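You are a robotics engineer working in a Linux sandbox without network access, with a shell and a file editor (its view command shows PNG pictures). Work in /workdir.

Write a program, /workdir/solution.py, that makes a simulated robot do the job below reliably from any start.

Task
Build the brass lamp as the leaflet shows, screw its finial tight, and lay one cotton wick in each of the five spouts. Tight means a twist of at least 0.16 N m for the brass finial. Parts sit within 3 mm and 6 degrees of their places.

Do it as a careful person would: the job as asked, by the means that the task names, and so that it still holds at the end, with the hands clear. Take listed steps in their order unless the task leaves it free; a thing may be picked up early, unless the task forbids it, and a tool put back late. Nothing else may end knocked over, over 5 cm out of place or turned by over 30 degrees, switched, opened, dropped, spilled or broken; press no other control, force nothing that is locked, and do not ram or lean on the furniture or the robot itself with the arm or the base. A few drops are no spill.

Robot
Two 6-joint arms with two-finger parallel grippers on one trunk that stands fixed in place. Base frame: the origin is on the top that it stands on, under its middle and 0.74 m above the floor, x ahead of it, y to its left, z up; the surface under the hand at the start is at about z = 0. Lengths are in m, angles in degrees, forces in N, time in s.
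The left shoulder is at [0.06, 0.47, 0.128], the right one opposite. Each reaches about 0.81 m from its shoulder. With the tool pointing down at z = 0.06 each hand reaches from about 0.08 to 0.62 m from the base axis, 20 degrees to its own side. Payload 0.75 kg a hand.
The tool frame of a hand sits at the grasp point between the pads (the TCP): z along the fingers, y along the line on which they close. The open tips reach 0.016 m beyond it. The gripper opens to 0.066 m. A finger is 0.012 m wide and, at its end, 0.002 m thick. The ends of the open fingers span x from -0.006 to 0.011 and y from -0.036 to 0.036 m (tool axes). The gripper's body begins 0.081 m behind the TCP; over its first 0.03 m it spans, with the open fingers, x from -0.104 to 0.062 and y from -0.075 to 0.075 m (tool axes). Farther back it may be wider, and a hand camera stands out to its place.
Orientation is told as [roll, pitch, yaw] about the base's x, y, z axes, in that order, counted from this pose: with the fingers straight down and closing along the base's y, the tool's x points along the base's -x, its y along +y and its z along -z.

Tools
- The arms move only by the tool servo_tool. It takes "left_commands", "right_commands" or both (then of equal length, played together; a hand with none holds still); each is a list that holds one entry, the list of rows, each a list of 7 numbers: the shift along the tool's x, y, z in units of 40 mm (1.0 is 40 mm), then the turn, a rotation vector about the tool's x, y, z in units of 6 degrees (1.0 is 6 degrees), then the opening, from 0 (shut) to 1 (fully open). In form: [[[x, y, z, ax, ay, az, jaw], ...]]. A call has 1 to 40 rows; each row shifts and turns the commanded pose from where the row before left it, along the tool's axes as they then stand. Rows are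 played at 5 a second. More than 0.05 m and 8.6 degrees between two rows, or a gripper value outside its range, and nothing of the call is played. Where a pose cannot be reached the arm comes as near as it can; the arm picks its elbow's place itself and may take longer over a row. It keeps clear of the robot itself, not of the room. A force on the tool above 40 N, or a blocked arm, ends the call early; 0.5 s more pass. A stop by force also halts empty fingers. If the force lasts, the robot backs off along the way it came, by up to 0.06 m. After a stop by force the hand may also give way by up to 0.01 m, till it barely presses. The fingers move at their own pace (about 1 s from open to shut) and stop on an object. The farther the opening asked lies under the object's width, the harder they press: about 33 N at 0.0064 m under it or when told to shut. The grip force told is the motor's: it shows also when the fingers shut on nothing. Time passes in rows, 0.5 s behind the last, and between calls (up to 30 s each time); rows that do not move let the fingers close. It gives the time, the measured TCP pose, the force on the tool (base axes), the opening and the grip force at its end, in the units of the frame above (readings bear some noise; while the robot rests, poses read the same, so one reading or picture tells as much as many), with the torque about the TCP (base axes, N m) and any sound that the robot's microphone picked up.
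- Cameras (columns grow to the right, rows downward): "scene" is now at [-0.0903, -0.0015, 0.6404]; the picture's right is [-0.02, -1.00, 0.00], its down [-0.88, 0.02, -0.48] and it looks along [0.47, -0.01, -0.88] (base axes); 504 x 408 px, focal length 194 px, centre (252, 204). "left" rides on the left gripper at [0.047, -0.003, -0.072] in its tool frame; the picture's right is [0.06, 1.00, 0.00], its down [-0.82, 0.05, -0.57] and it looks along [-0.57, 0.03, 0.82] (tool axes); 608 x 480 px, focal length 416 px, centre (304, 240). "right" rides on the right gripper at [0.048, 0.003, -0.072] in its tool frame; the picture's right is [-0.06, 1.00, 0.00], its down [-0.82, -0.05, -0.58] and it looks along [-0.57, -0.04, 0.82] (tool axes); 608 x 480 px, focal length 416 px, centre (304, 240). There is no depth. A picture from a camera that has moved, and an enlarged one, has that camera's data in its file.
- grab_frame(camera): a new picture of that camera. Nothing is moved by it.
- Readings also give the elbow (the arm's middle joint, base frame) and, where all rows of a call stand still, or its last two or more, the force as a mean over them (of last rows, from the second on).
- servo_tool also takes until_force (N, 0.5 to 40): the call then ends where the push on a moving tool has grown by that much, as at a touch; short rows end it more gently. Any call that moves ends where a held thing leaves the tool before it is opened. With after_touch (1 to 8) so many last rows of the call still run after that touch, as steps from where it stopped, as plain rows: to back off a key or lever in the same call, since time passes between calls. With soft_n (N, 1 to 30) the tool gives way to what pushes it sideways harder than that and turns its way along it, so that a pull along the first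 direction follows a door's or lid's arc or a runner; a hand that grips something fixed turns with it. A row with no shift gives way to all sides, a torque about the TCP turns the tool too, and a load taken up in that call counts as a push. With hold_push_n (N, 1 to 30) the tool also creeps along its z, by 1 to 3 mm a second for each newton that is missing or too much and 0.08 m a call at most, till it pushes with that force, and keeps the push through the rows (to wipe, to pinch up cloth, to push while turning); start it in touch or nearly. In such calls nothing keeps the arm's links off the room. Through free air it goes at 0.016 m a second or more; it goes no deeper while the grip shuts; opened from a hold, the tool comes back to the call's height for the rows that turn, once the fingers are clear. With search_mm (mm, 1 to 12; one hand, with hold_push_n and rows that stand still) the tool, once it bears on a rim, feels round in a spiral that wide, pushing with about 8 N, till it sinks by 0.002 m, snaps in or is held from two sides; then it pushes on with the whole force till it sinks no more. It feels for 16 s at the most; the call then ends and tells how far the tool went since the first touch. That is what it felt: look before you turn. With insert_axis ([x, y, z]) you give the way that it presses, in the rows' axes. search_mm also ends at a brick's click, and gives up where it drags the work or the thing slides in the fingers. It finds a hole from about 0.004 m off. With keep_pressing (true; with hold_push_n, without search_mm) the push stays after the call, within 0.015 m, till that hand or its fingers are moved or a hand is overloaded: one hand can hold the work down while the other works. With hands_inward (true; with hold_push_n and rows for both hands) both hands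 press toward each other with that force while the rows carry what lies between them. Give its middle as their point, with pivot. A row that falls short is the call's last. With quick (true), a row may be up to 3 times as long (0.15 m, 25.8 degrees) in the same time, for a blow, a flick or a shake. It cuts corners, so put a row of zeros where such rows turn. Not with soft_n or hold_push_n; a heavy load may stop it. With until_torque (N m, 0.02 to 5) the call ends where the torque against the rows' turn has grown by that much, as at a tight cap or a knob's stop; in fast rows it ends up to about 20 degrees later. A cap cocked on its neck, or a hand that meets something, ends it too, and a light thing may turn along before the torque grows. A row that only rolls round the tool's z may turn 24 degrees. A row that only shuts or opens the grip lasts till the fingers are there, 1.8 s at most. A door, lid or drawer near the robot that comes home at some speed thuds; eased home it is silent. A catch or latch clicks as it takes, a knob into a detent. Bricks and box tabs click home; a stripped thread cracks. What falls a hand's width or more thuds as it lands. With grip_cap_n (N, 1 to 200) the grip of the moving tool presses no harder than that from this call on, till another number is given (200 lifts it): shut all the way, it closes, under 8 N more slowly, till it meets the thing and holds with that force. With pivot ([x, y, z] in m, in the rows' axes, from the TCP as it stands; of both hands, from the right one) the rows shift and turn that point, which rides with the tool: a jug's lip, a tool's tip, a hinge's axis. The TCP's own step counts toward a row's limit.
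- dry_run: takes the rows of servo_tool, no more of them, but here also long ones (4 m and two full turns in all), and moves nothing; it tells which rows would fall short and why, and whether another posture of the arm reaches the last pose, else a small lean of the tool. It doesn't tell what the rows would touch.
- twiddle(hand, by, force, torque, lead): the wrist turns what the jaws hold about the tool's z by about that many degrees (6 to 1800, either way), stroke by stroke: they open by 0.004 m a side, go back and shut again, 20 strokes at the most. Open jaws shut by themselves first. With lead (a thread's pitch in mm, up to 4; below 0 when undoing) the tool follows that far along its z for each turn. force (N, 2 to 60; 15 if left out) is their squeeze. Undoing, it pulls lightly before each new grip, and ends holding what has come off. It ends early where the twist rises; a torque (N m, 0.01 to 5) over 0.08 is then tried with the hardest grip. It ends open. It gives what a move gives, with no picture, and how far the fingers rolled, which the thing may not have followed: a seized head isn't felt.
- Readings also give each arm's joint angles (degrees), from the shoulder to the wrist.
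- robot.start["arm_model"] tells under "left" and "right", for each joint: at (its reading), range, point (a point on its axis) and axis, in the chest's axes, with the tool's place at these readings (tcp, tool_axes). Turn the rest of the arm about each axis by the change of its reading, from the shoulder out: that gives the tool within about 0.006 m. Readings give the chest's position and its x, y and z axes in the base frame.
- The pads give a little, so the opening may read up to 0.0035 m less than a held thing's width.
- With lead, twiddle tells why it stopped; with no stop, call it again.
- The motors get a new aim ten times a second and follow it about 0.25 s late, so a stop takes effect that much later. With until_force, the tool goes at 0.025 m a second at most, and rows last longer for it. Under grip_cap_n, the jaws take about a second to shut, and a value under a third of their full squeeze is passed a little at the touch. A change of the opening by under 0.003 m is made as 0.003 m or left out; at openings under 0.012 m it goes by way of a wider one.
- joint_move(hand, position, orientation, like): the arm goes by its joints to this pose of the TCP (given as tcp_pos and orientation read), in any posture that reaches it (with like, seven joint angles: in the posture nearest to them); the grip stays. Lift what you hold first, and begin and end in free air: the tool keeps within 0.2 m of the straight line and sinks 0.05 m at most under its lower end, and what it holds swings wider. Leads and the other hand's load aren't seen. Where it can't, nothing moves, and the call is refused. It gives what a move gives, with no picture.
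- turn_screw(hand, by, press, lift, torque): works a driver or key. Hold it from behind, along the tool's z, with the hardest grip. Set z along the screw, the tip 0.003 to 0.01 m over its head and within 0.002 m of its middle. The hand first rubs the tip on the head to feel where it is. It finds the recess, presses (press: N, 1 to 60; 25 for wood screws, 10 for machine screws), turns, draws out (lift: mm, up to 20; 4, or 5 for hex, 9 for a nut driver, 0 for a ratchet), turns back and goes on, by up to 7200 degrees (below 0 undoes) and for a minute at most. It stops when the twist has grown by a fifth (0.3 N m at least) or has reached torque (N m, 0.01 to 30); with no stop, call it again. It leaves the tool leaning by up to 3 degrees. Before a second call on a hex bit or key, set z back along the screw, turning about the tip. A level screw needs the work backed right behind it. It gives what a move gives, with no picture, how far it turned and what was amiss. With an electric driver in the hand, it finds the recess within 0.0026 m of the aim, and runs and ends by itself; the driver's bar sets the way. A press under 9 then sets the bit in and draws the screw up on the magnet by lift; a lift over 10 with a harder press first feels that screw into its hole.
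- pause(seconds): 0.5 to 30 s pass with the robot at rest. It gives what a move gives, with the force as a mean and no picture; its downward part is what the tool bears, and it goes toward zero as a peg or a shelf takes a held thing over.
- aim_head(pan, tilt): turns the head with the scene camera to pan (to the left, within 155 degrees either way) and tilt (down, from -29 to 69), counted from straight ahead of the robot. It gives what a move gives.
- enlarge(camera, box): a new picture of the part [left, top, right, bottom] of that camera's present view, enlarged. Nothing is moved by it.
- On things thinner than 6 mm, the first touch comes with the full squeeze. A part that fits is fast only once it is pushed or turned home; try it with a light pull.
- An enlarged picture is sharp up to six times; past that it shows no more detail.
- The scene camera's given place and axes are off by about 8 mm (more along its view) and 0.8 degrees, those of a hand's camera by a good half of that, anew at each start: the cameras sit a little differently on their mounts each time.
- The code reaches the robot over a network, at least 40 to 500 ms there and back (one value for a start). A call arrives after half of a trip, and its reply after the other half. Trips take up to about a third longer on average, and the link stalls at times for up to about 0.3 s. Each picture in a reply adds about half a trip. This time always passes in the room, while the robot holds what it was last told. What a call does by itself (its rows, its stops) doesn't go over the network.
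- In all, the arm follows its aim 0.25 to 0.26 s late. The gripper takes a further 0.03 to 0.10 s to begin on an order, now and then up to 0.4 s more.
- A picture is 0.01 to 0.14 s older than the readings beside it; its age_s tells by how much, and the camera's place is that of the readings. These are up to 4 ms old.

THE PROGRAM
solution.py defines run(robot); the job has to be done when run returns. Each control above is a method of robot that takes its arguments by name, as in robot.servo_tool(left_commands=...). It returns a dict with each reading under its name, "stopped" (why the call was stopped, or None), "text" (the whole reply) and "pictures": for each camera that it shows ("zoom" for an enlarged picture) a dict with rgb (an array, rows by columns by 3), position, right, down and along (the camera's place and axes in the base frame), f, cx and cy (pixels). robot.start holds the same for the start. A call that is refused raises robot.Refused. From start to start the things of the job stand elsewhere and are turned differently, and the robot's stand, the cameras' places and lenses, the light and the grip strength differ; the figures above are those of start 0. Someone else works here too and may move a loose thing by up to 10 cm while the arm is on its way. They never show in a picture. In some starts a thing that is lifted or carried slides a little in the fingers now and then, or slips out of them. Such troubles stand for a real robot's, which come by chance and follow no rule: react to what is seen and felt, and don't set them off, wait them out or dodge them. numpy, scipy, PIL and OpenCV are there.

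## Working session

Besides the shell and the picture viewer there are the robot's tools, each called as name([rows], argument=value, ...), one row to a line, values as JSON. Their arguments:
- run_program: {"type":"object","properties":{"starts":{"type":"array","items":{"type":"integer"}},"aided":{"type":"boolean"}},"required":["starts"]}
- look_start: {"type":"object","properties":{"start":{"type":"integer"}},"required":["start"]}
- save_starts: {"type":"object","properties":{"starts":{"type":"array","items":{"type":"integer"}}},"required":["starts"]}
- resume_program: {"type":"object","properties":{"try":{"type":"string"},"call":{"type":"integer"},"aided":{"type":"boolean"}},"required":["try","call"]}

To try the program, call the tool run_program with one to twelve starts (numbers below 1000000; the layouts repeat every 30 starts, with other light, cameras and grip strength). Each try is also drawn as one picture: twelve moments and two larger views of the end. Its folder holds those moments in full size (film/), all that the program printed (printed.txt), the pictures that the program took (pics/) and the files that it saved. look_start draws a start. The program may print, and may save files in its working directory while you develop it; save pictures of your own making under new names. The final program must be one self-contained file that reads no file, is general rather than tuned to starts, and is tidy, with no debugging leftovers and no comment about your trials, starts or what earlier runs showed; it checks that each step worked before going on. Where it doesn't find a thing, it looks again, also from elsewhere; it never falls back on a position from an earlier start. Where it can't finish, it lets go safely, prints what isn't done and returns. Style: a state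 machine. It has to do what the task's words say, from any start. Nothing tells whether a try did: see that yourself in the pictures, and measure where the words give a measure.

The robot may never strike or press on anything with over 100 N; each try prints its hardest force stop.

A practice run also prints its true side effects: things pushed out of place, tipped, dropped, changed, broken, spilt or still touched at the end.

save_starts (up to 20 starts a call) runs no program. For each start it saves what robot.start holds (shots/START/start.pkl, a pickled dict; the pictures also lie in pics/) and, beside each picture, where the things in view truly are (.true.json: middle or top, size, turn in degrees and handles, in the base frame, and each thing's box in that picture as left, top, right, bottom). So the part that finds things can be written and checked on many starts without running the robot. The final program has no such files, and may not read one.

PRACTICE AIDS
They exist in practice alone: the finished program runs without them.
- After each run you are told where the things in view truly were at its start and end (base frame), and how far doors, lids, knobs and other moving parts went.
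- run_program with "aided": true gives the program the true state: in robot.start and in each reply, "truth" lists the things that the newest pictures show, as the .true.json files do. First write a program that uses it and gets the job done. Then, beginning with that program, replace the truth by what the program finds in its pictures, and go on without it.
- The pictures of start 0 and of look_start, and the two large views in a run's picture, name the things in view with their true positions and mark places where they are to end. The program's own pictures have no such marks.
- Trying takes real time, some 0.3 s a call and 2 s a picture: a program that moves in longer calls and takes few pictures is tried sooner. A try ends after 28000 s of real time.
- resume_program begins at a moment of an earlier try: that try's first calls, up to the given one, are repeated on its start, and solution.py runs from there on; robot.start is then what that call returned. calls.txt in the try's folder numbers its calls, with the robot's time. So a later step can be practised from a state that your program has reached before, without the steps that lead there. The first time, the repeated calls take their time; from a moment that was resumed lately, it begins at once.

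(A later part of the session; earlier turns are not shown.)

```bash
cd /workdir && cat src/d_shapes.py src/e_world.py
```

```text
# ---------------------------------------------------------------------------- the parts

def crease_edge(inner, outer):
    return is_brass(inner) * is_brass(outer)


def box_distance(points, middle, half):
    beyond = np.abs(points - middle) - half
    return norm(np.maximum(beyond, 0)) + np.minimum(beyond.max(-1), 0)


def rod_distance(points, start, end):
    span = end - start
    share = np.clip((points - start) @ span / (span @ span), 0, 1)
    return norm(points - start - share[..., None] * span)


class Shape:
    """A turned part, given by its profile (radius and height in mm) from the bottom up.

    grips pairs each height at which the fingers may hold it with how far their tips pass
    the axis; holes are the radii of the bore in its bottom and top face; hollow continues
    the profile inward from the top rim. The fingers open by play to let it go, and draw
    back by withdrawal.
    """
    CELL, BORDER = 0.5 * MM, 30 * MM

    def __init__(self, name, mass, profile, grips=(), holes=(3.6, 3.6), hollow=(), edge=brass_edge,
                 play=16, withdrawal=45):
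        self.name, self.mass, self.edge = name, mass, edge
        self.play, self.withdrawal = play * MM, withdrawal * MM
        self.profile, self.grips, self.holes = (np.array(v) * MM for v in (profile, grips, holes))
        self.radius, self.height = self.profile.max(0)
        self.middle = UP * self.height / 2
        self.reversible = np.allclose(self.profile[::-1] * [1, -1] + [0, self.height], self.profile)
        section = np.vstack([self.profile[0] * [0, 1], self.profile, self.profile[-1] * [0, 1]])
        self.normals = unit(np.diff(section, axis=0)[:, ::-1] * [1, -1])
        if hollow:
            section = np.vstack([section[:-1], np.array(hollow) * MM])
        self.floor = section[-1, 1]
        size = (np.array([self.height + self.BORDER, self.radius]) + self.BORDER) / self.CELL
        solid = np.zeros(size.astype(int), np.uint8)
        cv2.fillPoly(solid, [np.int32((section + [0, self.BORDER]) / self.CELL * 16)], 1, shift=4)
        self.field = self.CELL * (ndimage.distance_transform_edt(1 - solid)
                                  - ndimage.distance_transform_edt(solid) + solid)
        self.rests = self.resting_tilts(solid)

    def resting_tilts(self, solid):
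        """The tilts of the axis at which the part lies still on a level top."""
        rows, columns = np.nonzero(solid)
        balance = np.array([0, np.average(rows, weights=columns) * self.CELL - self.BORDER])
        corners = np.vstack([self.profile, self.profile * [-1, 1]])
        hull = corners[cv2.convexHull(np.float32(corners / MM), returnPoints=False)[:, 0]]
        tilts = set()
        for a, b in zip(hull, np.roll(hull, -1, 0)):
            along = unit(b - a)
            if -1 * MM < (balance - a) @ along < norm(b - a) + 1 * MM and norm(b - a) > 5.5 * MM:
                tilt = math.acos(along[0])
                tilts.add(round(min(tilt, math.pi - tilt) if self.reversible else tilt, 2))
        return np.array(sorted(tilts))

    def resting_axes(self):
        for tilt in self.rests:
            lying = 0.1 < tilt < math.pi - 0.1
            for yaw in range(0, 360, 15) if lying else [0]:
                yield turn(UP, yaw * DEG) @ turn(Y, tilt)

    def radius_at(self, height):
        return np.interp(height, self.profile[:, 1], self.profile[:, 0])

    def rings(self, count=24):
        around = heading(np.arange(count) * 2 * math.pi / count)
        return self.profile[:, :1, None] * around + self.profile[:, 1:, None] * UP

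    def distance(self, points):
        """Signed distance of points, given in the part's own axes, from its surface."""
        cell = np.stack([points[..., 2] + self.BORDER, np.hypot(points[..., 0], points[..., 1])], -1)
        cell /= self.CELL
        inside = np.clip(cell, 0, np.array(self.field.shape) - 1)
        index = np.rint(inside).astype(int)
        return self.field[index[..., 0], index[..., 1]] + self.CELL * norm(cell - inside)

    def against_background(self, eye, points, normals):
        """Which outline points have none of the part just outside them, seen from the eye."""
        points = points + 0.7 * MM * normals
        reach = max(2 * self.radius, self.height)
        steps = np.arange(-reach, reach, 2 * MM)[:, None]
        probes = points[:, None] + unit(points - eye)[:, None] * steps
        return self.distance(probes).min(1) > 0.1 * MM

    def silhouette(self, eye):
        facing = math.atan2(eye[1], eye[0])
        around = heading(facing + np.arange(0.5, 72) * 5 * DEG)
        points, tangents, outward = [], [], []
        for i, (radius, height) in enumerate(self.profile):
            circle = radius * around + height * UP
            faces = self.normals[i:i + 2, :1, None] * around + self.normals[i:i + 2, 1:, None] * UP
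            rim = np.prod(np.sum(faces * (eye - circle), -1), 0) < 0
            rim[::2] &= radius > 18 * MM
            points.append(circle[rim])
            tangents.append(np.cross(UP, around[rim]))
            outward.append(faces.sum(0)[rim])
        for a, b, (out, up) in zip(self.profile, self.profile[1:], self.normals[1:]):
            cosine = (out * a[0] - up * (eye[2] - a[1])) / (out * norm(eye[:2]) + 1e-12)
            count = round(norm(b - a) / (2 * MM))
            for side in (-1, 1) if abs(cosine) < 1 and count else ():
                radial = heading(facing + side * math.acos(cosine))
                plane = np.array([radial, UP])
                points.append((a + np.outer((np.arange(count) + 0.5) / count, b - a)) @ plane)
                tangents.append(np.tile((b - a) @ plane, (count, 1)))
                outward.append(np.tile([out, up] @ plane, (count, 1)))
        points, tangents, outward = map(np.vstack, (points, tangents, outward))
        return points, sight_normals(eye, points, tangents, outward)

    def face_edges(self, eye):
        """The bore and the near rim of the end face that is turned toward the eye."""
        around = heading(math.atan2(eye[1], eye[0]) + np.arange(-11.5, 12) * 15 * DEG)
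        for end, (radius, height), hole in zip((0, -1), self.profile[[0, -1]], self.holes):
            height = self.floor if end else height
            if hole and unit(eye - height * UP)[2] * self.normals[end, 1] > 0.15:
                circles = [(hole, around, hole_edge)]
                if radius < 0.03 and self.normals[end] @ self.normals[1 if end == 0 else -2] < 0.8:
                    circles.append((radius, around[7:17], crease_edge))
                for size, radial, judge in circles:
                    points = size * radial + height * UP
                    if self.distance(points + 4 * MM * unit(eye - points)).min() > 0:
                        yield points, sight_normals(eye, points, np.cross(UP, radial), radial), judge

    def outline(self, picture, pose):
        eye = pose.inverse().at(picture.pose.p)
        points, normals = self.silhouette(eye)
        free = self.against_background(eye, points, normals)
        for points, normals, judge in [(points[free], normals[free], self.edge),
                                       *self.face_edges(eye)]:
            yield pose.apply(points), normals @ pose.R.T, judge

    def lumps(self):
        """Point sets whose convex hulls make up the part."""
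        rings = self.rings()
        return [rings[i:i + 2].reshape(-1, 3) for i in range(len(rings) - 1)]

    def paint(self, picture, pose, canvas, zoom=1.0, corner=0.0):
        for lump in self.lumps():
            pixels = (picture.project(pose.apply(lump)) - corner) * zoom
            cv2.fillConvexPoly(canvas, cv2.convexHull(np.int32(pixels * 8)), 1, shift=3)
        return canvas

    def balls(self):
        """A coarse cover of the part, for carrying it clear of other things."""
        points = np.vstack([self.rings(10).reshape(-1, 3) * [share, share, 1] for share in (0.4, 1)])
        return np.column_stack([points, np.full(len(points), self.radius / 4)])

    def grasps(self, tilts):
        """Tool poses in the part's axes for these tilts (degrees), and the fingers' width."""
        for height, overshoot in self.grips:
            for tilt in tilts:
                axes = tool_axes(0.0, tilt * DEG)
                yield (Pose(height * UP - axes @ (FINGERTIP - overshoot * UP), axes),
                       2 * self.radius_at(height))

    def spins(self):
        """The turns about its axis that leave the part looking the same."""
        return np.arange(0, 360, 10) * DEG


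class Dish(Shape):
    """The oil dish: a bowl with five spouts, which is held by its slanting wall."""
    SPOUT_AXES = turn(UP, np.arange(5) * 72 * DEG)
    # One side of a spout: root and tip of its upper edge, tip and root of its lower edge.
    SPOUT = np.array([[57.3, 8, 24.8], [68.6, 6.6, 22.7], [68.8, 6.6, 18.4], [55, 8, 16]]) * MM
    WALL, WALL_SLANT = np.array([54.3, 0, 20.5]) * MM, 23 * DEG

    def resting_axes(self):
        return (turn(UP, yaw * DEG) @ turn(Y, tilt) for tilt in (0, math.pi) for yaw in range(0, 72, 6))

    def distance(self, points):
        radius = np.hypot(points[..., 0], points[..., 1])
        angle = wrap(5 * np.arctan2(points[..., 1], points[..., 0])) / 5
        short = 69 * MM - radius * np.cos(angle)
        spout = np.maximum.reduce([
            np.abs(radius * np.sin(angle)) - 6.6 * MM - 0.12 * short, -short, short - 16 * MM,
            points[..., 2] - 22.7 * MM - 0.19 * short, 18.4 * MM - 0.176 * short - points[..., 2]])
        return np.minimum(super().distance(points), spout)

    def silhouette(self, eye):
        groups = [super().silhouette(eye)]
        left, right = self.SPOUT, self.SPOUT * [1, -1, 1]
        edges = [(side[a], side[b]) for side in (left, right) for a, b in ((0, 1), (2, 3))]
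        for axes in self.SPOUT_AXES:
            middle = axes @ (left.mean(0) * [1, 0, 1])
            for a, b in np.array(edges + [(left[2], right[2])]) @ axes.T:
                points = a + np.outer(np.linspace(0.15, 0.85, 4), b - a)
                groups.append((points, sight_normals(eye, points, b - a, points - middle)))
        return map(np.vstack, zip(*groups))

    def lumps(self):
        spout = np.vstack([self.SPOUT, self.SPOUT * [1, -1, 1]])
        return super().lumps() + [spout @ axes.T for axes in self.SPOUT_AXES]

    def grasps(self, tilts):
        for between in (29 * DEG, 43 * DEG):
            wall = Pose.upright(np.zeros(3), between) @ Pose(self.WALL, turn(Y, self.WALL_SLANT))
            for tilt in tilts:
                for yaw in (-90 * DEG, 90 * DEG) if abs(tilt) < 42 else ():
                    axes = tool_axes(yaw, tilt * DEG)
                    yield wall @ Pose(-axes @ (FINGERTIP - 4 * MM * UP), axes), 4 * MM

    def spins(self):
        return np.arange(5) * 72 * DEG


FOOT = Shape("foot", 1.0, [(66, 0), (66, 5), (60.5, 6.5), (60, 11), (45, 18), (28, 28), (28, 32)],
             holes=(0, 0))
BELL = Shape("bell piece", 0.1, [(26, 0), (26, 3), (24.4, 9.6), (21.4, 16), (17, 21), (12.6, 25),
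                                 (14, 28.5), (13.2, 32)], [(31.5, 6)])
LARGE_COLLAR = Shape("large collar", 0.1, [(13, 0), (26.3, 2), (27, 3), (27, 8), (26.3, 9), (13, 11)],
                     [(8, 5)])
VASE = Shape("vase piece", 0.1, [(11, 0), (15.5, 6), (17.3, 13), (14.5, 22), (10.7, 31), (11, 38),
                                 (12, 45)], [(42, 8)])
SMALL_COLLAR = Shape("small collar", 0.05, [(11, 0), (19.3, 2), (20, 3), (20, 8), (19.3, 9), (11, 11)],
                     [(8, 5)])
BEAD = Shape("stem bead", 0.05, [(10, 0), (14.2, 5), (15, 10), (14.2, 15), (10, 20)], [(11, 7)])
FLARED = Shape("flared piece", 0.05, [(13, 0), (13, 8), (22, 20), (22, 25)], [(22.5, 8)])
DISH = Dish("oil dish", 0.2, [(13, 0), (13, 4), (44, 8), (51, 11), (55, 17.5), (58, 25)],
            hollow=[(54.2, 25), (49, 12), (0, 12)])
SLEEVE = Shape("top sleeve", 0.03, [(10, 0), (11.5, 2.5), (11.5, 15.5), (10, 18)], [(11, 6)])
FINIAL = Shape("finial", 0.08, [(11.8, 0), (11.8, 16), (7, 16.1), (7, 18.5), (10.3, 23.5), (11.7, 28),
                                (9.8, 34.5), (6.3, 44), (0.9, 62)], [(11, 5), (28, 5)], holes=(3, 0))
WICK = Shape("wick", 0.0, [(3.2, 0), (3.2, 52)], [(19.5, 2.5)], holes=(0, 0), edge=cotton_edge,
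             play=8, withdrawal=30)

STACK = [BELL, LARGE_COLLAR, VASE, SMALL_COLLAR, BEAD, FLARED, DISH, SLEEVE]
SEATS = dict(zip(STACK + [FINIAL], BOARD_TOP + np.cumsum([part.floor for part in [FOOT] + STACK])))
ROD_RADIUS, ROD_TOP = 3 * MM, BOARD_TOP + 0.217
THREAD_RADIUS, THREAD_LENGTH, PITCH = 2.75 * MM, 11 * MM, 1 * MM
WICK_SEATS = Pose(np.zeros(3), Dish.SPOUT_AXES) @ Pose(np.array([20, 0, 15.2]) * MM, turn(Y, 80 * DEG))


# ---------------------------------------------------------------------------- the room

@dataclass(eq=False)
class Part:
    """A part and its pose: in the room or, while it is held, in the tool's axes."""
    shape: Shape
    pose: Pose
    score: float = 0.0

    @property
    def middle(self):
        return self.pose.at(self.shape.middle)


def balls_in(low, high, radius):
    """Balls (x, y, z, radius) that fill a box; all given in mm."""
    lines = [np.linspace(a + radius, b - radius, 1 + math.ceil((b - a - 2 * radius) / (1.7 * radius + 1)))
             for a, b in zip(low, high)]
    return np.stack(np.meshgrid(*lines, [radius]), -1).reshape(-1, 4) * MM


def moved_balls(pose, balls):
    points = pose.apply(balls[..., :3])
    return np.concatenate([points, np.broadcast_to(balls[..., 3:], points.shape[:-1] + (1,))], -1)


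FINGER_BALLS = np.vstack([
    balls_in((back, 0, z - half), (front, 2 * half, z + half), half) for z, back, front, half in (
        (15, -1.5, 7.7, 1), (11, -3, 9, 1.8), (6, -5, 10, 3), (-1, -7, 12, 4.5), (-11, -11, 14, 7),
        (-24, -16, 18, 9.5), (-40, -24, 22, 13), (-57, -29, 25, 15))])
BODY_BALLS = np.vstack([
    balls_in((-34, -77, -104), (22, 77, -70), 12),
    balls_in((-110, -28, -142), (-54, 28, -89), 14),
    balls_in((24, -23, -106), (66, 23, -68), 14),
    balls_in((-62, -18, -136), (-26, 18, -100), 18)])
WRIST_BALLS = balls_in((-38, -38, -235), (38, 38, -95), 38)


def hand_balls(width):
    finger = FINGER_BALLS + [0, width / 2, 0, 0]
    return np.vstack([finger, finger * [1, -1, 1, 1], BODY_BALLS, WRIST_BALLS])


def link_balls(arm, q):
    """Balls along the upper arm and the forearm."""
    elbow, wrist, _, _ = arm.linkage.chain(q + arm.calibration.offsets)
    shoulder = arm.linkage.shoulder
    points = np.stack([a + share * (b - a) for a, b in ((shoulder, elbow), (elbow, wrist))
                       for share in (0.17, 0.33, 0.5, 0.67, 0.83, 1)][2:], -2)
    balls = np.concatenate([points, np.full(points.shape[:-1] + (1,), 0.04)], -1)
    return moved_balls(arm.calibration.base, balls)


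def arm_balls(arm, q, width=FULL_OPENING, held=None):
    """The links, the hand and what it holds, as balls in the room."""
    hand = hand_balls(width)
    if held:
        hand = np.vstack([hand, moved_balls(held.pose, held.shape.balls())])
    return np.concatenate([link_balls(arm, q), moved_balls(arm.calibration.tool(q), hand)], -2)


def ball_gaps(these, those):
    """The gap between each of these balls and the nearest of those."""
    those = np.swapaxes(those, -1, -2)
    squares = (np.sum(these[..., :3] ** 2, -1, keepdims=True) - 2 * these[..., :3] @ those[..., :3, :]
               + np.sum(those[..., :3, :] ** 2, -2, keepdims=True))
    return (np.sqrt(np.maximum(squares, 0)) - these[..., 3:] - those[..., 3:, :]).min(-1)


def own_gap(arm, q):
    """The gap between the hand's body and the arm that carries it."""
    body = moved_balls(arm.calibration.tool(q), BODY_BALLS)
    return ball_gaps(link_balls(arm, q)[..., :-1, :], body).min(-1)


def hidden_by(balls, eye, points):
    """Which points lie behind any of the balls, seen from the eye."""
    rays, centres = points - eye, balls[:, :3] - eye
    depth = unit(rays) @ centres.T
    aside = np.sum(centres ** 2, -1) - depth ** 2
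    return np.any((aside < balls[:, 3] ** 2) & (depth > 0.02) & (depth < norm(rays)[:, None]), 1)


class World:
    """What is known of the room: the board, the loose parts and the lamp as far as built."""
    POST = np.array([[0, 0, -0.05], [0, 0, 0.05], [-0.08, 0, 0.65]])

    def __init__(self, board):
        self.board = board
        self.loose, self.built = [], []
        self.foot = self.rails = None

    def on_board(self, points):
        return (points - self.board.p) @ self.board.R

    def rod(self, height):
        return flat(self.foot.pose.p) + height * UP

    def placed(self, shape):
        return next((part for part in self.built if part.shape is shape), None)

    def move_lamp(self, foot):
        """Notes a new place of the foot, and so of all that sits on it."""
        for part in self.built:
            part.pose = part.pose.shifted(flat(foot.pose.p - self.foot.pose.p))
        self.foot = foot

    def empty_seats(self):
        """Where the wicks are to lie in the spouts that have none yet."""
        seats = self.placed(DISH).pose @ WICK_SEATS
        wicks = [part.middle for part in self.built if part.shape is WICK]
        return [seats[k] for k in range(5) if all(norm(seats[k].at(WICK.middle) - wick) > 0.02 for wick in wicks)]

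    def in_work_area(self, points):
        x, y = np.moveaxis(self.on_board(points)[..., :2], -1, 0)
        return (x > -0.3) & (x < BOARD_HALF[0] + 0.035) & (np.abs(y) < BOARD_HALF[1] + 0.1)

    def rails_distance(self, points):
        if self.rails is None:
            return np.inf
        return box_distance(np.abs(self.on_board(points) - self.rails), RAIL_OFFSET * X, RAIL_HALF)

    def ground_distance(self, points):
        local = self.on_board(points)
        board = box_distance(local, UP * (BOARD_TOP - 0.05), np.append(BOARD_HALF, 0.05))
        return np.minimum(np.minimum(local[..., 2], board), self.rails_distance(points))

    def furniture_distance(self, points):
        """From the camera post, the arms' bases, the leaflet and what stands behind the board."""
        local = self.on_board(points)
        behind = local[..., 0] - BOARD_HALF[0] - 8 * MM
        leaflet = np.maximum.reduce([0.94 * (0.364 * local[..., 2] - behind), local[..., 2] - 0.27,
                                     np.abs(local[..., 1]) - 0.33])
        mirrored = np.abs(points) * Y + points * (X + UP)
        return np.minimum.reduce([
            leaflet, np.maximum(-behind + 0.01, local[..., 2] - 0.12),
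            rod_distance(points, *self.POST[:2]) - 0.052, rod_distance(points, *self.POST[1:]) - 0.04,
            box_distance(mirrored, np.array([0, 0.47, 0]), np.array([0.135, 0.075, 0.02])),
            box_distance(mirrored, np.array([0.06, 0.47, 0.08]), np.array([0.05, 0.05, 0.08]))])

    def parts_distance(self, points, skip=()):
        """From the rod and the parts, up to 0.1 m."""
        distance = np.full(points.shape[:-1], 0.1)
        if self.foot and self.foot not in skip:
            rod = rod_distance(points, self.rod(0.03), self.rod(ROD_TOP - ROD_RADIUS)) - ROD_RADIUS
            distance = np.minimum(distance, rod)
        for part in [self.foot] + self.built + self.loose:
            if part and part not in skip:
                size = max(part.shape.radius, part.shape.height / 2)
                near = np.sum((points - part.middle) ** 2, -1) < (size + 0.08) ** 2
                local = (points[near] - part.pose.p) @ part.pose.R
                distance[near] = np.minimum(distance[near], part.shape.distance(local))
        return distance

    def gaps(self, balls, skip=()):
        """Each ball's gaps to the ground, to the furniture and to the parts."""
        points = balls[..., :3]
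        return np.array([self.ground_distance(points), self.furniture_distance(points),
                         self.parts_distance(points, skip)]) - balls[..., 3]

    def rested(self, shape, pose, way=-UP):
        """The pose shifted along a downward direction until the part touches the ground."""
        points = shape.rings().reshape(-1, 3)
        for _ in range(6):
            gap = self.ground_distance(pose.apply(points)).min()
            pose = pose.shifted(way * gap / max(-way[2], 0.3))
        return pose

    def nearest_edge(self, shape, pose):
        """The direction of a board edge that the part may be leaning on, or None."""
        beyond = np.abs(self.on_board(pose.apply(shape.rings().reshape(-1, 3)))[:, :2]) - BOARD_HALF
        if beyond.max(1).min() > 6 * MM or beyond.max() < -2 * MM:
            return None
        return self.board.R[:, 1 - np.argmax(beyond.max(0))]
```

```bash
cd /workdir && cat src/f_find.py src/g_plan.py
```

```text
# ---------------------------------------------------------------------------- finding things

def fit_part(shape, picture, pose, prior, search, screen=None):
    """Fits a part within a search distance; screen holds balls that may hide some of it."""
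    def outline(picture, pose):
        for points, normals, judge in shape.outline(picture, pose):
            seen = slice(None) if screen is None else ~hidden_by(screen, picture.pose.p, points)
            yield points[seen], normals[seen], judge

    scale = picture.scale(pose.p)
    widest, finest = max(search * scale, 4), max(0.5 * MM * scale, 3)
    reaches = np.geomspace(widest, finest, 2 + int(math.log2(1 + widest / finest)))
    return fit_outline(outline, [picture], pose, prior, [*reaches, finest])


def bore_shows(shape, picture, pose):
    """How plainly a dark bore shows where the pose has one (0 to 1)."""
    for points, _, judge in shape.face_edges(pose.inverse().at(picture.pose.p)):
        if judge is hole_edge:
            rim = pose.apply(points)
            inner, outer = (picture.sample(picture.project(rim.mean(0) + size * (rim - rim.mean(0))))
                            for size in (0.5, 1.6))
            return hole_edge(inner, outer).mean()
    return 0.0


def fit_resting(shape, picture, pose, world, search):
    """The best fit of a part that lies on the board, on the table or across an edge."""
    way = unit(pose.at(shape.middle) - picture.pose.p)
    starts, edge = [(pose, 0.3 * DEG)], world.nearest_edge(shape, world.rested(shape, pose, way))
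    if edge is not None:
        middle = Pose(pose.at(shape.middle), np.eye(3))
        starts += [(middle @ Pose(np.zeros(3), turn(edge, lean * DEG)) @ middle.inverse() @ pose, 6 * DEG)
                   for lean in (0, -20, 20)]
    fits = []
    for pose, lean in starts:
        prior = spread(np.array([search, search, 0.7 * MM]), np.array([lean, lean, 15 * DEG]))
        for width in (search, search / 3):
            fit = fit_part(shape, picture, world.rested(shape, pose, way), prior, width)
            pose = fit.pose
        fits.append(Part(shape, pose, fit.support + 0.15 * bore_shows(shape, picture, pose)
                         - 0.07 * (lean > 1 * DEG)))
        if fits[0].score > 0.95:
            break
    return max(fits, key=lambda part: part.score)


def brass_blobs(picture, world, known):
    """The brass areas of the work area, less the known parts: (corner, mask, spot) of each."""
    mask = is_brass(picture.rgb) > 0.5
    for part in known:
        mask &= part.shape.paint(picture, part.pose, np.zeros(mask.shape, np.uint8)) == 0
    mask[rows, columns] = world.in_work_area(picture.on_level(np.column_stack([columns, rows]), 0.02))
    labels, _ = ndimage.label(ndimage.binary_opening(ndimage.binary_fill_holes(mask), iterations=2))
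    for label, box in enumerate(ndimage.find_objects(labels), 1):
        corner, blob = np.array([box[1].start, box[0].start]), labels[box] == label
        yield corner, blob, picture.on_level(corner + np.argwhere(blob).mean(0)[::-1], 0.025)


def match_silhouettes(picture, corner, blob, spot, shapes):
    """The shapes and resting poses whose silhouettes best match a brass area."""
    scale = picture.scale(spot)
    zoom, border, area = min(1.0, 700 / scale), int(0.012 * scale), blob.sum() / scale ** 2
    padded = cv2.resize(np.pad(blob, border).astype(np.float32), None, fx=zoom, fy=zoom,
                        interpolation=cv2.INTER_AREA)
    matches = []
    for shape in shapes:
        half = int(1.35 * math.hypot(shape.radius, shape.height / 2) * scale * zoom) + 4
        for axes in shape.resting_axes() if area > shape.radius * shape.height else ():
            pose = Pose(spot - axes @ shape.middle, axes)
            inside = shape.paint(picture, pose, np.zeros((2 * half + 1,) * 2, np.uint8), zoom,
                                 picture.project(spot) - half / zoom)
            around = cv2.dilate(inside, np.ones((5, 5), np.uint8)) - inside
            kernel = inside / inside.sum() - 0.6 * around / max(around.sum(), 1)
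            response = cv2.filter2D(padded, -1, kernel, borderType=cv2.BORDER_CONSTANT)
            _, score, _, place = cv2.minMaxLoc(response)
            middle = picture.on_level((np.array(place) + 0.5) / zoom - 0.5 + corner - border, 0.025)
            matches.append(Part(shape, pose.shifted(middle - spot), score + 0.04 * (axes[2, 2] > 0.99)))
    kept = []
    for match in sorted(matches, key=lambda match: -match.score):
        if match.score > max(0.55, kept[0].score - 0.15 if kept else 0) and len(kept) < 6 and all(
                other.shape is not match.shape or angle_between(match.pose.axis, other.pose.axis) > 0.7
                for other in kept):
            kept.append(match)
    return kept


def recognise(pictures, shapes, world, known=()):
    """Finds at most one part of each shape among the brass things in these pictures."""
    found = []
    for least in (0.8, 0.68, 0.58):
        missing = [shape for shape in shapes if all(part.shape is not shape for part in found)]
        candidates, spots = [], []
        for picture in pictures if missing else ():
            for corner, blob, spot in brass_blobs(picture, world, [*known, *found]):
                whole = corner.min() > 1 and np.all(corner + blob.shape[::-1] < picture.size - 1)
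                if any(norm(spot - other) < 0.01 for other in spots) or (least > 0.7 and not whole):
                    continue
                spots += [spot] * bool(whole)
                for match in match_silhouettes(picture, corner, blob, spot, missing):
                    part = fit_resting(match.shape, picture, match.pose, world, 4 * MM)
                    part.score = 0.6 * part.score + 0.4 * match.score
                    candidates.append((part, picture))
        for part, picture in sorted(candidates, key=lambda entry: -entry[0].score):
            taken, own = np.zeros((2, *picture.rgb.shape[:2]), np.uint8)
            for other in found:
                other.shape.paint(picture, other.pose, taken)
            part.shape.paint(picture, part.pose, own)
            if (part.score > least and (own & taken).sum() < 0.4 * own.sum()
                    and all(other.shape is not part.shape for other in found)):
                found.append(part)
    return found


def is_cotton(rgb):
    return (rgb[..., 1] > 70) & (redness(rgb) < 0.2) & (yellowness(rgb) < 0.3)


def find_wicks(picture, world):
    """The wicks that lie on the board."""
    mask = is_cotton(picture.rgb) & ~ndimage.binary_dilation(
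        ndimage.binary_opening(is_brass(picture.rgb) > 0.5, iterations=2), iterations=2)
    local = world.on_board(picture.on_level(np.column_stack([columns, rows]), BOARD_TOP))
    mask[rows, columns] = np.all(np.abs(local[:, :2]) < BOARD_HALF - 2 * MM, 1)
    labels, _ = ndimage.label(ndimage.binary_closing(mask, iterations=2))
    for label, box in enumerate(ndimage.find_objects(labels), 1):
        rows, columns = np.nonzero(labels[box] == label)
        if len(rows) < 40:
            continue
        pixels = np.column_stack([columns + box[1].start, rows + box[0].start])
        on_rails = (world.rails is None
                    or world.rails_distance(picture.on_level(pixels.mean(0), RAIL_TOP)) < RAIL_OFFSET)
        height = (RAIL_TOP if on_rails else BOARD_TOP) + WICK.radius
        points = picture.on_level(pixels, height)
        centre = points.mean(0)
        along = np.linalg.eigh(np.cov(points.T))[1][:, 2]
        ends = np.percentile((points - centre) @ along, [0.5, 99.5])
        width = np.std((points - centre) @ np.cross(UP, along))
        if (abs(np.ptp(ends) - WICK.height) < 0.009 and 1.1 * MM < width < 3 * MM
                and norm(flat(centre - world.foot.pose.p)) > FOOT.radius):
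            yield Part(WICK, Pose.along(centre + (ends.mean() - WICK.height / 2) * along, along))


def rod_offset(picture, foot, heights, search, screen):
    """How far aside the rod stands in a picture: direction, distance and edge strength."""
    aside = unit(np.cross(foot + heights[0] * UP - picture.pose.p, UP))
    step = 0.1 * MM
    offsets = np.arange(-round(search / step) - 40, round(search / step) + 41) * step
    points = foot + np.arange(*heights, 0.25 * MM)[:, None, None] * UP + offsets[:, None] * aside
    points = points[picture.shows(points).all(1)
                    & ~hidden_by(screen, picture.pose.p, points[:, len(offsets) // 2])]
    if len(points) < 16:
        return aside, 0.0, 0.0
    strip = ndimage.uniform_filter1d(np.log(picture.sample(picture.project(points)) + 12), 8, axis=0)
    edges = np.sqrt(np.minimum(norm(strip[:, 4:] - strip[:, :-4]), 0.3)).mean(0) ** 2
    half = round((THREAD_RADIUS if heights[0] > ROD_TOP - 1.5 * THREAD_LENGTH else ROD_RADIUS) / step)
    pairs = ndimage.gaussian_filter1d(np.sqrt(edges[2 * half:] * edges[:-2 * half]), 1.5)
    best = np.argmax(pairs)
    return aside, offsets[best + half + 2], pairs[best]


# ---------------------------------------------------------------------------- planning

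PICKING_PLAY = 16 * MM


def posture_cost(arm, q):
    """Low for postures in which the arm moves freely and precisely, infinite if forbidden."""
    _, _, elbow, forearm, wrist, hand = np.moveaxis(np.abs(q) / DEG, -1, 0)
    cost = (2 * ramp(wrist, 35, 11) + ramp(wrist, 112, 124) + 2 * ramp(elbow, 30, 8)
            + 2 * ramp(elbow, 140, 156) + (forearm / 90) ** 2 + ramp(hand, 130, 171))
    return np.where(arm.linkage.allows(q, 4 * DEG), cost, np.inf)


def rate(world, arm, stages, width=FULL_OPENING, skip=(), others=None, room=1 * MM):
    """The cost of passing the tool through the stages, each a list of candidate poses.

    It is infinite where a pose is out of reach or leaves less than room to something.
    """
    q = np.stack([arm.joints(stage) for stage in stages], 1)
    cost = posture_cost(arm, q).max(1)
    cost[np.abs(np.diff(q, axis=1)).max((1, 2), initial=0) > 70 * DEG] = np.inf
    for stage in range(len(stages)):
        left = np.nonzero(np.isfinite(cost))[0]
        for some in np.array_split(left, 1 + len(left) // 300) if len(left) else ():
            balls = arm_balls(arm, q[some, stage], width)
            ground, furniture, parts = world.gaps(balls, skip).min(-1)
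            gap = np.minimum.reduce([furniture, parts, own_gap(arm, q[some, stage]) + room + 0.008])
            if others is not None:
                gap = np.minimum(gap, ball_gaps(balls, others).min(-1) - 0.012)
            clear = (gap > room) & (ground > room / 2)
            cost[some] += np.where(clear, 3 * ramp(gap, room + 0.012, room) / len(stages), np.inf)
    return cost


def backed_off(tool, distance=0.05):
    """The pose from which the tool approaches a grasp, and to which it withdraws."""
    return tool.shifted(distance * (0.15 * UP - tool.axis))


@dataclass
class Transfer:
    """How an arm takes a part (grip: the tool in the part's axes) and where it lets it go."""
    cost: float
    arm: Arm
    part: Part
    grip: Pose
    width: float
    goal: Pose


def plan_transfer(world, arms, part, grasps, goals, goal_costs, hover):
    """The cheapest way to bring a part to one of the goals, coming down from the height hover."""
    shape, best = part.shape, None
    grasps = [(grip, width) for grip, width in grasps
              if np.min(shape.distance(grip.apply(hand_balls(width + 3 * MM)[:, :3]))
                        - hand_balls(width)[:, 3]) > -0.5 * MM]
    grips, width = Pose.stack([grip for grip, _ in grasps]), max(width for _, width in grasps)
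    turns = Pose.upright(np.zeros(3), shape.spins())
    if shape.reversible:
        over = Pose(shape.height * UP, turn(X, math.pi)) @ turns
        turns = Pose(np.vstack([turns.p, over.p]), np.vstack([turns.R, over.R]))

    def askew(tools):
        """A cost for fingers that don't close level with each other."""
        return (np.maximum(np.abs(tools.R[:, 2, 1]) - abs(grips.R[0, 2, 1]), 0) / 0.25) ** 2

    picks = (part.pose @ turns @ grips[:, None]).flattened()
    for arm in arms:
        stages = [picks, backed_off(picks, 0.025), backed_off(picks), picks.shifted(0.04 * UP)]
        crossing = 3 * ramp(-arm.side * part.middle[1], -0.05, 0.2)
        pick_costs = askew(picks) + crossing + rate(world, arm, stages, width + PICKING_PLAY, [part])
        pick_costs = pick_costs.reshape(len(grasps), -1)
        for index in np.argsort(pick_costs.min(1)):
            cost, taken = pick_costs[index].min(), turns[np.argmin(pick_costs[index])]
            if cost >= (best.cost if best else np.inf):
                break
            grip, places = taken @ grips[index], goals @ grips[index]
            above = places.shifted(np.outer(hover - goals.p[:, 2], UP))
            stages = [places, backed_off(places, shape.withdrawal), Pose((places.p + above.p) / 2, places.R),
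                      above]
            costs = (cost + goal_costs + askew(places) + rate(world, arm, stages, width + shape.play, [part])
                     + 0.25 * np.nan_to_num(norm(arm.joints(places) - arm.joints(part.pose @ grip))))
            if costs.min() < (best.cost if best else np.inf):
                best = Transfer(costs.min(), arm, part, grip, width, goals[np.argmin(costs)] @ taken.inverse())
    return best


def plan_threading(world, arms, part):
    """To the rod; where the hand can't follow all the way, the part slides the rest."""
    slides = np.array([1, 10, 20, 30, 40, 55])[:, None] * MM
    spins = np.arange(0, 360, 10) * DEG
    goals = Pose.upright(world.rod(SEATS[part.shape] + slides[..., None]), spins).flattened()
    return plan_transfer(world, arms, part, part.shape.grasps(range(-30, 61, 5)), goals,
                         (goals.p[:, 2] - SEATS[part.shape]) / 0.012, ROD_TOP + 0.02)


def plan_wick(world, arms, wick, seat):
    """To its seat in the dish, rolled about its length if that helps the arm."""
    goals = (seat @ Pose.upright(np.zeros(3), np.arange(0, 360, 10) * DEG)).shifted(1.5 * MM * UP)
    return plan_transfer(world, arms, wick, WICK.grasps([*range(-135, -44, 5), *range(45, 136, 5)]), goals,
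                         0.0, seat.p[2] + 0.02)


@dataclass
class Stroke:
    """How an arm turns the finial: with the tool at this tilt, half either way from a heading."""
    arm: Arm
    tilt: int
    yaw: float
    half: float

    @property
    def step(self):
        """The turn per row that keeps the wrist at an easy pace."""
        return min(22 * DEG, 0.065 / max(math.sin(self.tilt * DEG), 0.01))

    @property
    def pace(self):
        return self.half / (20 + 4 * self.half / self.step)

    def tool(self, point):
        """The tool's pose in the middle of a stroke, with the finial's foot at that point."""
        return Pose.upright(point, self.yaw) @ next(FINIAL.grasps([self.tilt]))[0]


def plan_strokes(world, arms, skip):
    """The longest sweep about the rod for each arm and each tilt, the quickest first."""
    yaws, strokes = np.arange(0, 360, 5) * DEG, []
    for arm in arms:
        for tilt in range(0, 41, 5):
            stages = [Stroke(arm, tilt, yaws, 0).tool(world.rod(z)) for z in (ROD_TOP + 5 * MM, SEATS[FINIAL])]
            q = arm.joints(stages[0])
            free = np.isfinite(rate(world, arm, stages, 2 * FINIAL.radius + FINIAL.play, skip))
            free &= (q[:, 2] > 15 * DEG) & (q[:, 4] > 20 * DEG)
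            onward = free & np.roll(free, -1) & (np.abs(np.roll(q, -1, 0) - q).max(1) < 15 * DEG)
            runs = [np.argmin(np.roll(onward, -first)) for first in range(len(yaws))]
            half = min(max(runs) * 2.5 * DEG, 150 * DEG)
            if half > 15 * DEG:
                strokes.append(Stroke(arm, tilt, yaws[np.argmax(runs)] + max(runs) * 2.5 * DEG, half))
    return sorted(strokes, key=lambda stroke: -stroke.pace)


def plan_screwing(world, stroke, part):
    """To the rod's tip, held as the stroke needs it."""
    goals = Pose.upright(world.rod(ROD_TOP), np.array([stroke.yaw]))
    return plan_transfer(world, [stroke.arm], part, [next(FINIAL.grasps([stroke.tilt]))], goals, 0.0,
                         ROD_TOP + 0.02)


def free_spots(world, part, taker, count=10):
    """Roomy places on the board, near the lamp or near the arm that is to take the part next."""
    grid = np.stack(np.meshgrid(np.arange(-0.1, 0.091, 0.03), np.arange(-0.24, 0.241, 0.03), BOARD_TOP), -1)
    spots = world.board.apply(grid.reshape(-1, 3))
    size = max(part.shape.radius, part.shape.height / 2) + 0.01
    gap = np.minimum(world.parts_distance(spots + 0.015 * UP, [part]), world.rails_distance(spots)) - size
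    cost = 2 * ramp(gap, 0.045, 0) + norm(flat(spots - world.foot.pose.p)) / 0.15
    if taker:
        cost += 8 * ramp(norm(flat(spots - taker.linkage.shoulder)), 0.35, 0.65)
    order = [index for index in np.argsort(cost) if gap[index] > 0]
    chosen = []
    for index in order:
        if len(chosen) < count and all(norm(spots[index] - spots[other]) > 0.05 for other in chosen):
            chosen.append(index)
    return spots[chosen], cost[chosen]


def plan_standing(world, arms, part, taker=None):
    """To a free place on the board, upright."""
    spots, costs = free_spots(world, part, taker)
    goals = Pose.upright(spots[:, None], np.arange(0, 360, 20) * DEG).flattened()
    return plan_transfer(world, arms, part, part.shape.grasps(range(-60, 71, 5)), goals,
                         np.repeat(costs, 18), 0.06)


def plan_laying(world, arms, part, taker=None):
    """To a free place, on its side with its top toward a shoulder, where it is easily stood up."""
    shape, goals, goal_costs = part.shape, [], []
    tilt = shape.rests[np.argmin(np.abs(shape.rests - math.pi / 2))]
    for spot, cost in zip(*free_spots(world, part, taker)):
        toward = min((arm.linkage.shoulder - spot for arm in arms), key=norm)
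        for yaw in math.atan2(toward[1], toward[0]) + np.array([-30, 30]) * DEG:
            for spin in (0, math.pi):
                axes = turn(UP, yaw) @ turn(Y, tilt) @ turn(UP, spin)
                goals.append(world.rested(shape, Pose(spot + 0.03 * UP - axes @ shape.middle, axes)))
                goal_costs.append(cost)
    return plan_transfer(world, arms, part, shape.grasps(range(-170, 181, 10)), Pose.stack(goals),
                         np.array(goal_costs), 0.07)


def viewpoints(arm, targets, yaws, tilts, distances, dip=0.0):
    """Tool poses whose camera has a target at dip beyond its middle, away from the fingers."""
    mount = arm.calibration.mount
    offsets = mount.p + np.outer(distances, turn(Y, dip) @ mount.axis)
    axes = tool_axes(np.radians(yaws)[:, None], np.radians(tilts)).reshape(-1, 1, 3, 3)
    return Pose(np.reshape(targets, (-1, 1, 1, 3)) - (axes @ offsets[..., None])[..., 0], axes).flattened()


def plan_calibration(world, arm, count=7):
    """Postures that look at the board's corners and edges and differ as much as they can."""
    spots = np.array([[-1, 1, 0], [1, 1, 0], [-1, 0.4, 0], [1, 0.3, 0]]) * [*BOARD_HALF, 0] * [1, arm.side, 1]
    poses = viewpoints(arm, world.board.apply(spots), range(0, 360, 20), (-10, 10, 30, 45), (0.2, 0.3), 8 * DEG)
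    cost = rate(world, arm, [poses], room=0.035)
    cost[poses.p[:, 2] < 0.08] = np.inf
    q = arm.joints(poses[cost < min(cost.min() + 2.5, 1e3)])
    chosen = [arm.q]
    for _ in range(count if len(q) else 0):
        apart = norm((q[:, None] - np.array(chosen)) * [1.5, 1.5, 1, 1, 1, 0.5]).min(1)
        chosen.append(q[np.argmax(apart)])
    tour, chosen = chosen[:1], chosen[1:]
    while chosen:
        tour.append(chosen.pop(np.argmin(norm(np.array(chosen) - tour[-1]))))
    return tour[1:]


def plan_view(world, arm, target, tilts, distances):
    """The easiest posture from which the camera sees the target, or None."""
    poses = viewpoints(arm, target, range(0, 360, 20), tilts, distances, 8 * DEG)
    cost = rate(world, arm, [poses], room=0.02)
    return arm.joints(poses[np.argmin(cost)]) if np.isfinite(cost.min()) else None


def plan_watching(world, arm, slopes, points, others, screen, wanted):
    """A posture from which the camera sees the points at the rod's tip from the side.

    slopes are the angles (degrees) at which it may look down, others balls to keep clear of
    and screen those that may hide the points. The view should show offsets along wanted.
    """
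    target = world.rod(ROD_TOP + 0.01)
    poses = viewpoints(arm, target, range(0, 360, 10), 47 - np.array(slopes), (0.19, 0.23), 8 * DEG)
    poses = Pose(np.vstack([poses.p, arm.pose.p]), np.vstack([poses.R, arm.pose.R[None]]))
    cost = rate(world, arm, [poses], others=others, room=0.008)
    cameras = poses @ arm.calibration.mount
    sights = target - cameras.p
    slope = angle_between(sights[-1], UP) / DEG - 90
    stays = (angle_between(cameras.axis[-1], sights[-1]) < 12 * DEG and norm(sights[-1]) < 0.25
             and min(slopes) - 3 < slope < max(slopes) + 3)
    cost[-1] += -2 if stays else np.inf
    cost += 8 * norm(wanted) * ramp(norm(np.cross(unit(flat(sights)), unit(wanted))), 0.95, 0.3)
    for index in np.nonzero(np.isfinite(cost))[0]:
        cost[index] += 5 * hidden_by(screen, cameras.p[index], points).mean()
    if not np.isfinite(cost.min()):
        raise Setback(f"the {arm.name} hand finds no place to watch the rod from")
    return arm.joints(poses[np.argmin(cost)])


def plan_route(world, arm, goal, others, room):
    """Waypoints that take the arm to the goal's joint angles, or None."""
    def measure(q):
        balls = arm_balls(arm, q, max(arm.width, arm.jaw), arm.held)
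        return balls[..., :3], np.vstack([world.gaps(balls), [ball_gaps(balls, others) - 0.01]])

    def clear(waypoints):
        """Whether every ball keeps the room, or gains on what little it has at the ends."""
        path = arm.timed(waypoints, 0.015)
        if not arm.linkage.allows(path, 0).all() or own_gap(arm, path).min() < own_room:
            return False
        places, gaps = measure(path)
        needed = np.minimum(*(gap - 2 * MM + 0.25 * norm(places - place) for place, gap in zip(
            end_places, np.moveaxis(end_gaps, 1, 0)[:, :, None])))
        return np.all(gaps > np.minimum(needed, room))

    def eased(pose):
        inward = unit(flat(arm.linkage.shoulder - pose.p))
        shifts = [0.05 * UP, 0.12 * UP, 0.2 * UP + 0.04 * inward, 0.03 * UP - 0.08 * pose.axis,
                  0.06 * UP + 0.12 * inward]
        return [[]] + [[q] for q in arm.joints(pose.shifted(np.array(shifts))) if arm.linkage.allows(q)]

    ends = arm.calibration.tool(np.array([arm.q, goal]))
    end_places, end_gaps = measure(np.array([arm.q, goal]))
    own_room = min(0, own_gap(arm, np.array([arm.q, goal])).min() - 3 * MM)
    halfway = (arm.q + goal) / 2
    middles = [[], [halfway - np.radians([0, 15, 10, 0, 0, 0])],
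               [np.radians([np.degrees(halfway[0]), -25, 105, 0, 90, np.degrees(halfway[5])])]]
    routes = [a + middle + b + [goal] for a in eased(ends[0]) for b in eased(ends[1]) for middle in middles]
    routes.sort(key=lambda route: np.sum(norm(np.diff([arm.q] + route, axis=0) * [2, 2, 2, 1, 1, 0.5]) + 0.1))
    return next((route for route in routes if clear(route)), None)
```

```bash
cd /workdir && cat src/h_rig.py
```

```text
# ---------------------------------------------------------------------------- the robot

class Rig:
    """The two arms and three cameras, and the moves and looks that the steps share."""

    def __init__(self, robot):
        self.robot = robot
        self.arms = {name: Arm(robot, name) for name in ("left", "right")}
        self.lenses = {name: Picture(data) for name, data in robot.start["pictures"].items()}
        self.head = self.world = None
        self.room = 0.035

    def other(self, arm):
        return self.arms["left" if arm.name == "right" else "right"]

    def look(self, camera, target=None, half=0.0):
        """A new picture; with a target, enlarged to show that far round it."""
        arm = self.arms.get(camera)
        if target is None:
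            picture = Picture(self.robot.grab_frame(camera=camera)["pictures"][camera])
        else:
            lens = self.lenses[camera]
            lens.pose = arm.calibration.camera(arm.q) if arm else self.head
            reach = lens.size * np.clip(half * lens.scale(target) / lens.size[1], 1 / 12, 0.5)
            middle = np.clip(lens.project(target), reach, lens.size - reach)
            box = np.rint([*(middle - reach), *(middle + reach)]).astype(int).tolist()
            picture = Picture(self.robot.enlarge(camera=camera, box=box)["pictures"]["zoom"])
        if arm:
            arm.q = arm.linkage.inverse(picture.told @ arm.calibration.told_mount.inverse())
            picture.pose = arm.calibration.camera(arm.q)
        elif self.head:
            picture.pose = self.head
        return picture

    def travel(self, arm, goal, speed=0.04):
        """Takes the arm to these joint angles, moving the other one away if it is in the way."""
        if not arm.tracked:
            arm.jump(arm.q)
        if np.abs(goal - arm.q).max() < 0.5 * DEG:
            return
        other = self.other(arm)
        for room in (self.room, self.room / 2):
            for make_way in (False, True):
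                if make_way and not other.held and not arm.parking:
                    self.park(other)
                others = arm_balls(other, other.q, other.width, other.held)
                route = plan_route(self.world, arm, goal, others, room)
                if route:
                    arm.follow(arm.timed(route, speed), still=1)
                    arm.tracked = np.abs(arm.q - goal).max() < 3 * DEG
                    if not arm.tracked:
                        raise Setback(f"the {arm.name} arm didn't arrive")
                    return
        raise Setback(f"the {arm.name} arm finds no free way")

    def park(self, arm):
        """Puts the hand high up on its own side, out of the head camera's view of the board."""
        arm.parking = True
        try:
            self.travel(arm, np.radians([-10 * arm.side, -20, 100, 0, 80, 0]))
        finally:
            arm.parking = False

    def find_board(self):
        for tilt in (None, 60, 69, 50):
            if tilt:
                self.robot.aim_head(pan=0, tilt=tilt)
            self.head = None
            picture = self.look("scene")
            board = find_board(picture)
            if board:
                board = self.world.board if self.world and self.world.foot else board
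                fit = sight_board(picture, board, (0.01, 1 * DEG), (12, 6, 3, 2))
                log("board", board.p, fit.support)  # dev
                if fit.support > 0.4:
                    self.head = corrected_camera(picture, fit)
                    return board
        raise Setback("the work board isn't in sight")

    def calibrate(self, arm):
        """Finds where the hand and its camera truly are, from the fingers and the board's edges."""
        calibration, views = arm.calibration, []
        calibration.sightings, calibration.finger_sightings = [], []

        def sight(q, picture, sure):
            picture.pose = calibration.camera(q)
            fit = sight_board(picture, self.world.board, *(
                ((0.004, 1 * DEG), (15, 6, 3)) if sure else ((0.012, 3 * DEG), (60, 25, 8, 4, 3))))
            if fit.support * fit.count > 15:
                calibration.add_board(q, picture, fit)

        for goal in plan_calibration(self.world, arm):
            try:
                self.travel(arm, goal)
            except Setback as setback:
                log("calibration view skipped", setback)  # dev
                continue
            picture = self.look(arm.name)
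            picture.pose = calibration.mount
            eye = Pose(picture.pose.p, np.eye(3))
            fit = fit_outline(lambda picture, pose: finger_outline(picture, pose @ eye.inverse(), arm.width),
                              [picture], eye, spread(0.006, 0.8 * DEG), (40, 20, 8, 4, 3), trust=4)
            if fit.support > 0.4:
                calibration.add_fingers(picture, fit)
                calibration.solve()
            views.append((arm.q, picture))
            sight(*views[-1], len(calibration.sightings) > 3)
            calibration.solve()
            log("cal", len(views), fit.support, np.degrees(calibration.offsets))  # dev
        for _ in range(2):
            calibration.sightings = []
            for view in views:
                sight(*view, True)
            misfits = calibration.solve()
        log("calibrated", arm.name, misfits, np.degrees(calibration.offsets), calibration.values[6:9] / MM, np.degrees(calibration.values[9:12]), calibration.values[12:15] / MM)  # dev
        if np.sum(misfits < 6) < 5 or not calibration.finger_sightings:
            raise Setback(f"the {arm.name} arm's views of the board don't agree")
        arm.calibrated = True

    def hand_screen(self, *arms):
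        """The hands as balls that may hide things from a camera, less the camera's own housing."""
        return np.vstack([moved_balls(arm.pose, hand_balls(arm.width)) for arm in arms])
```

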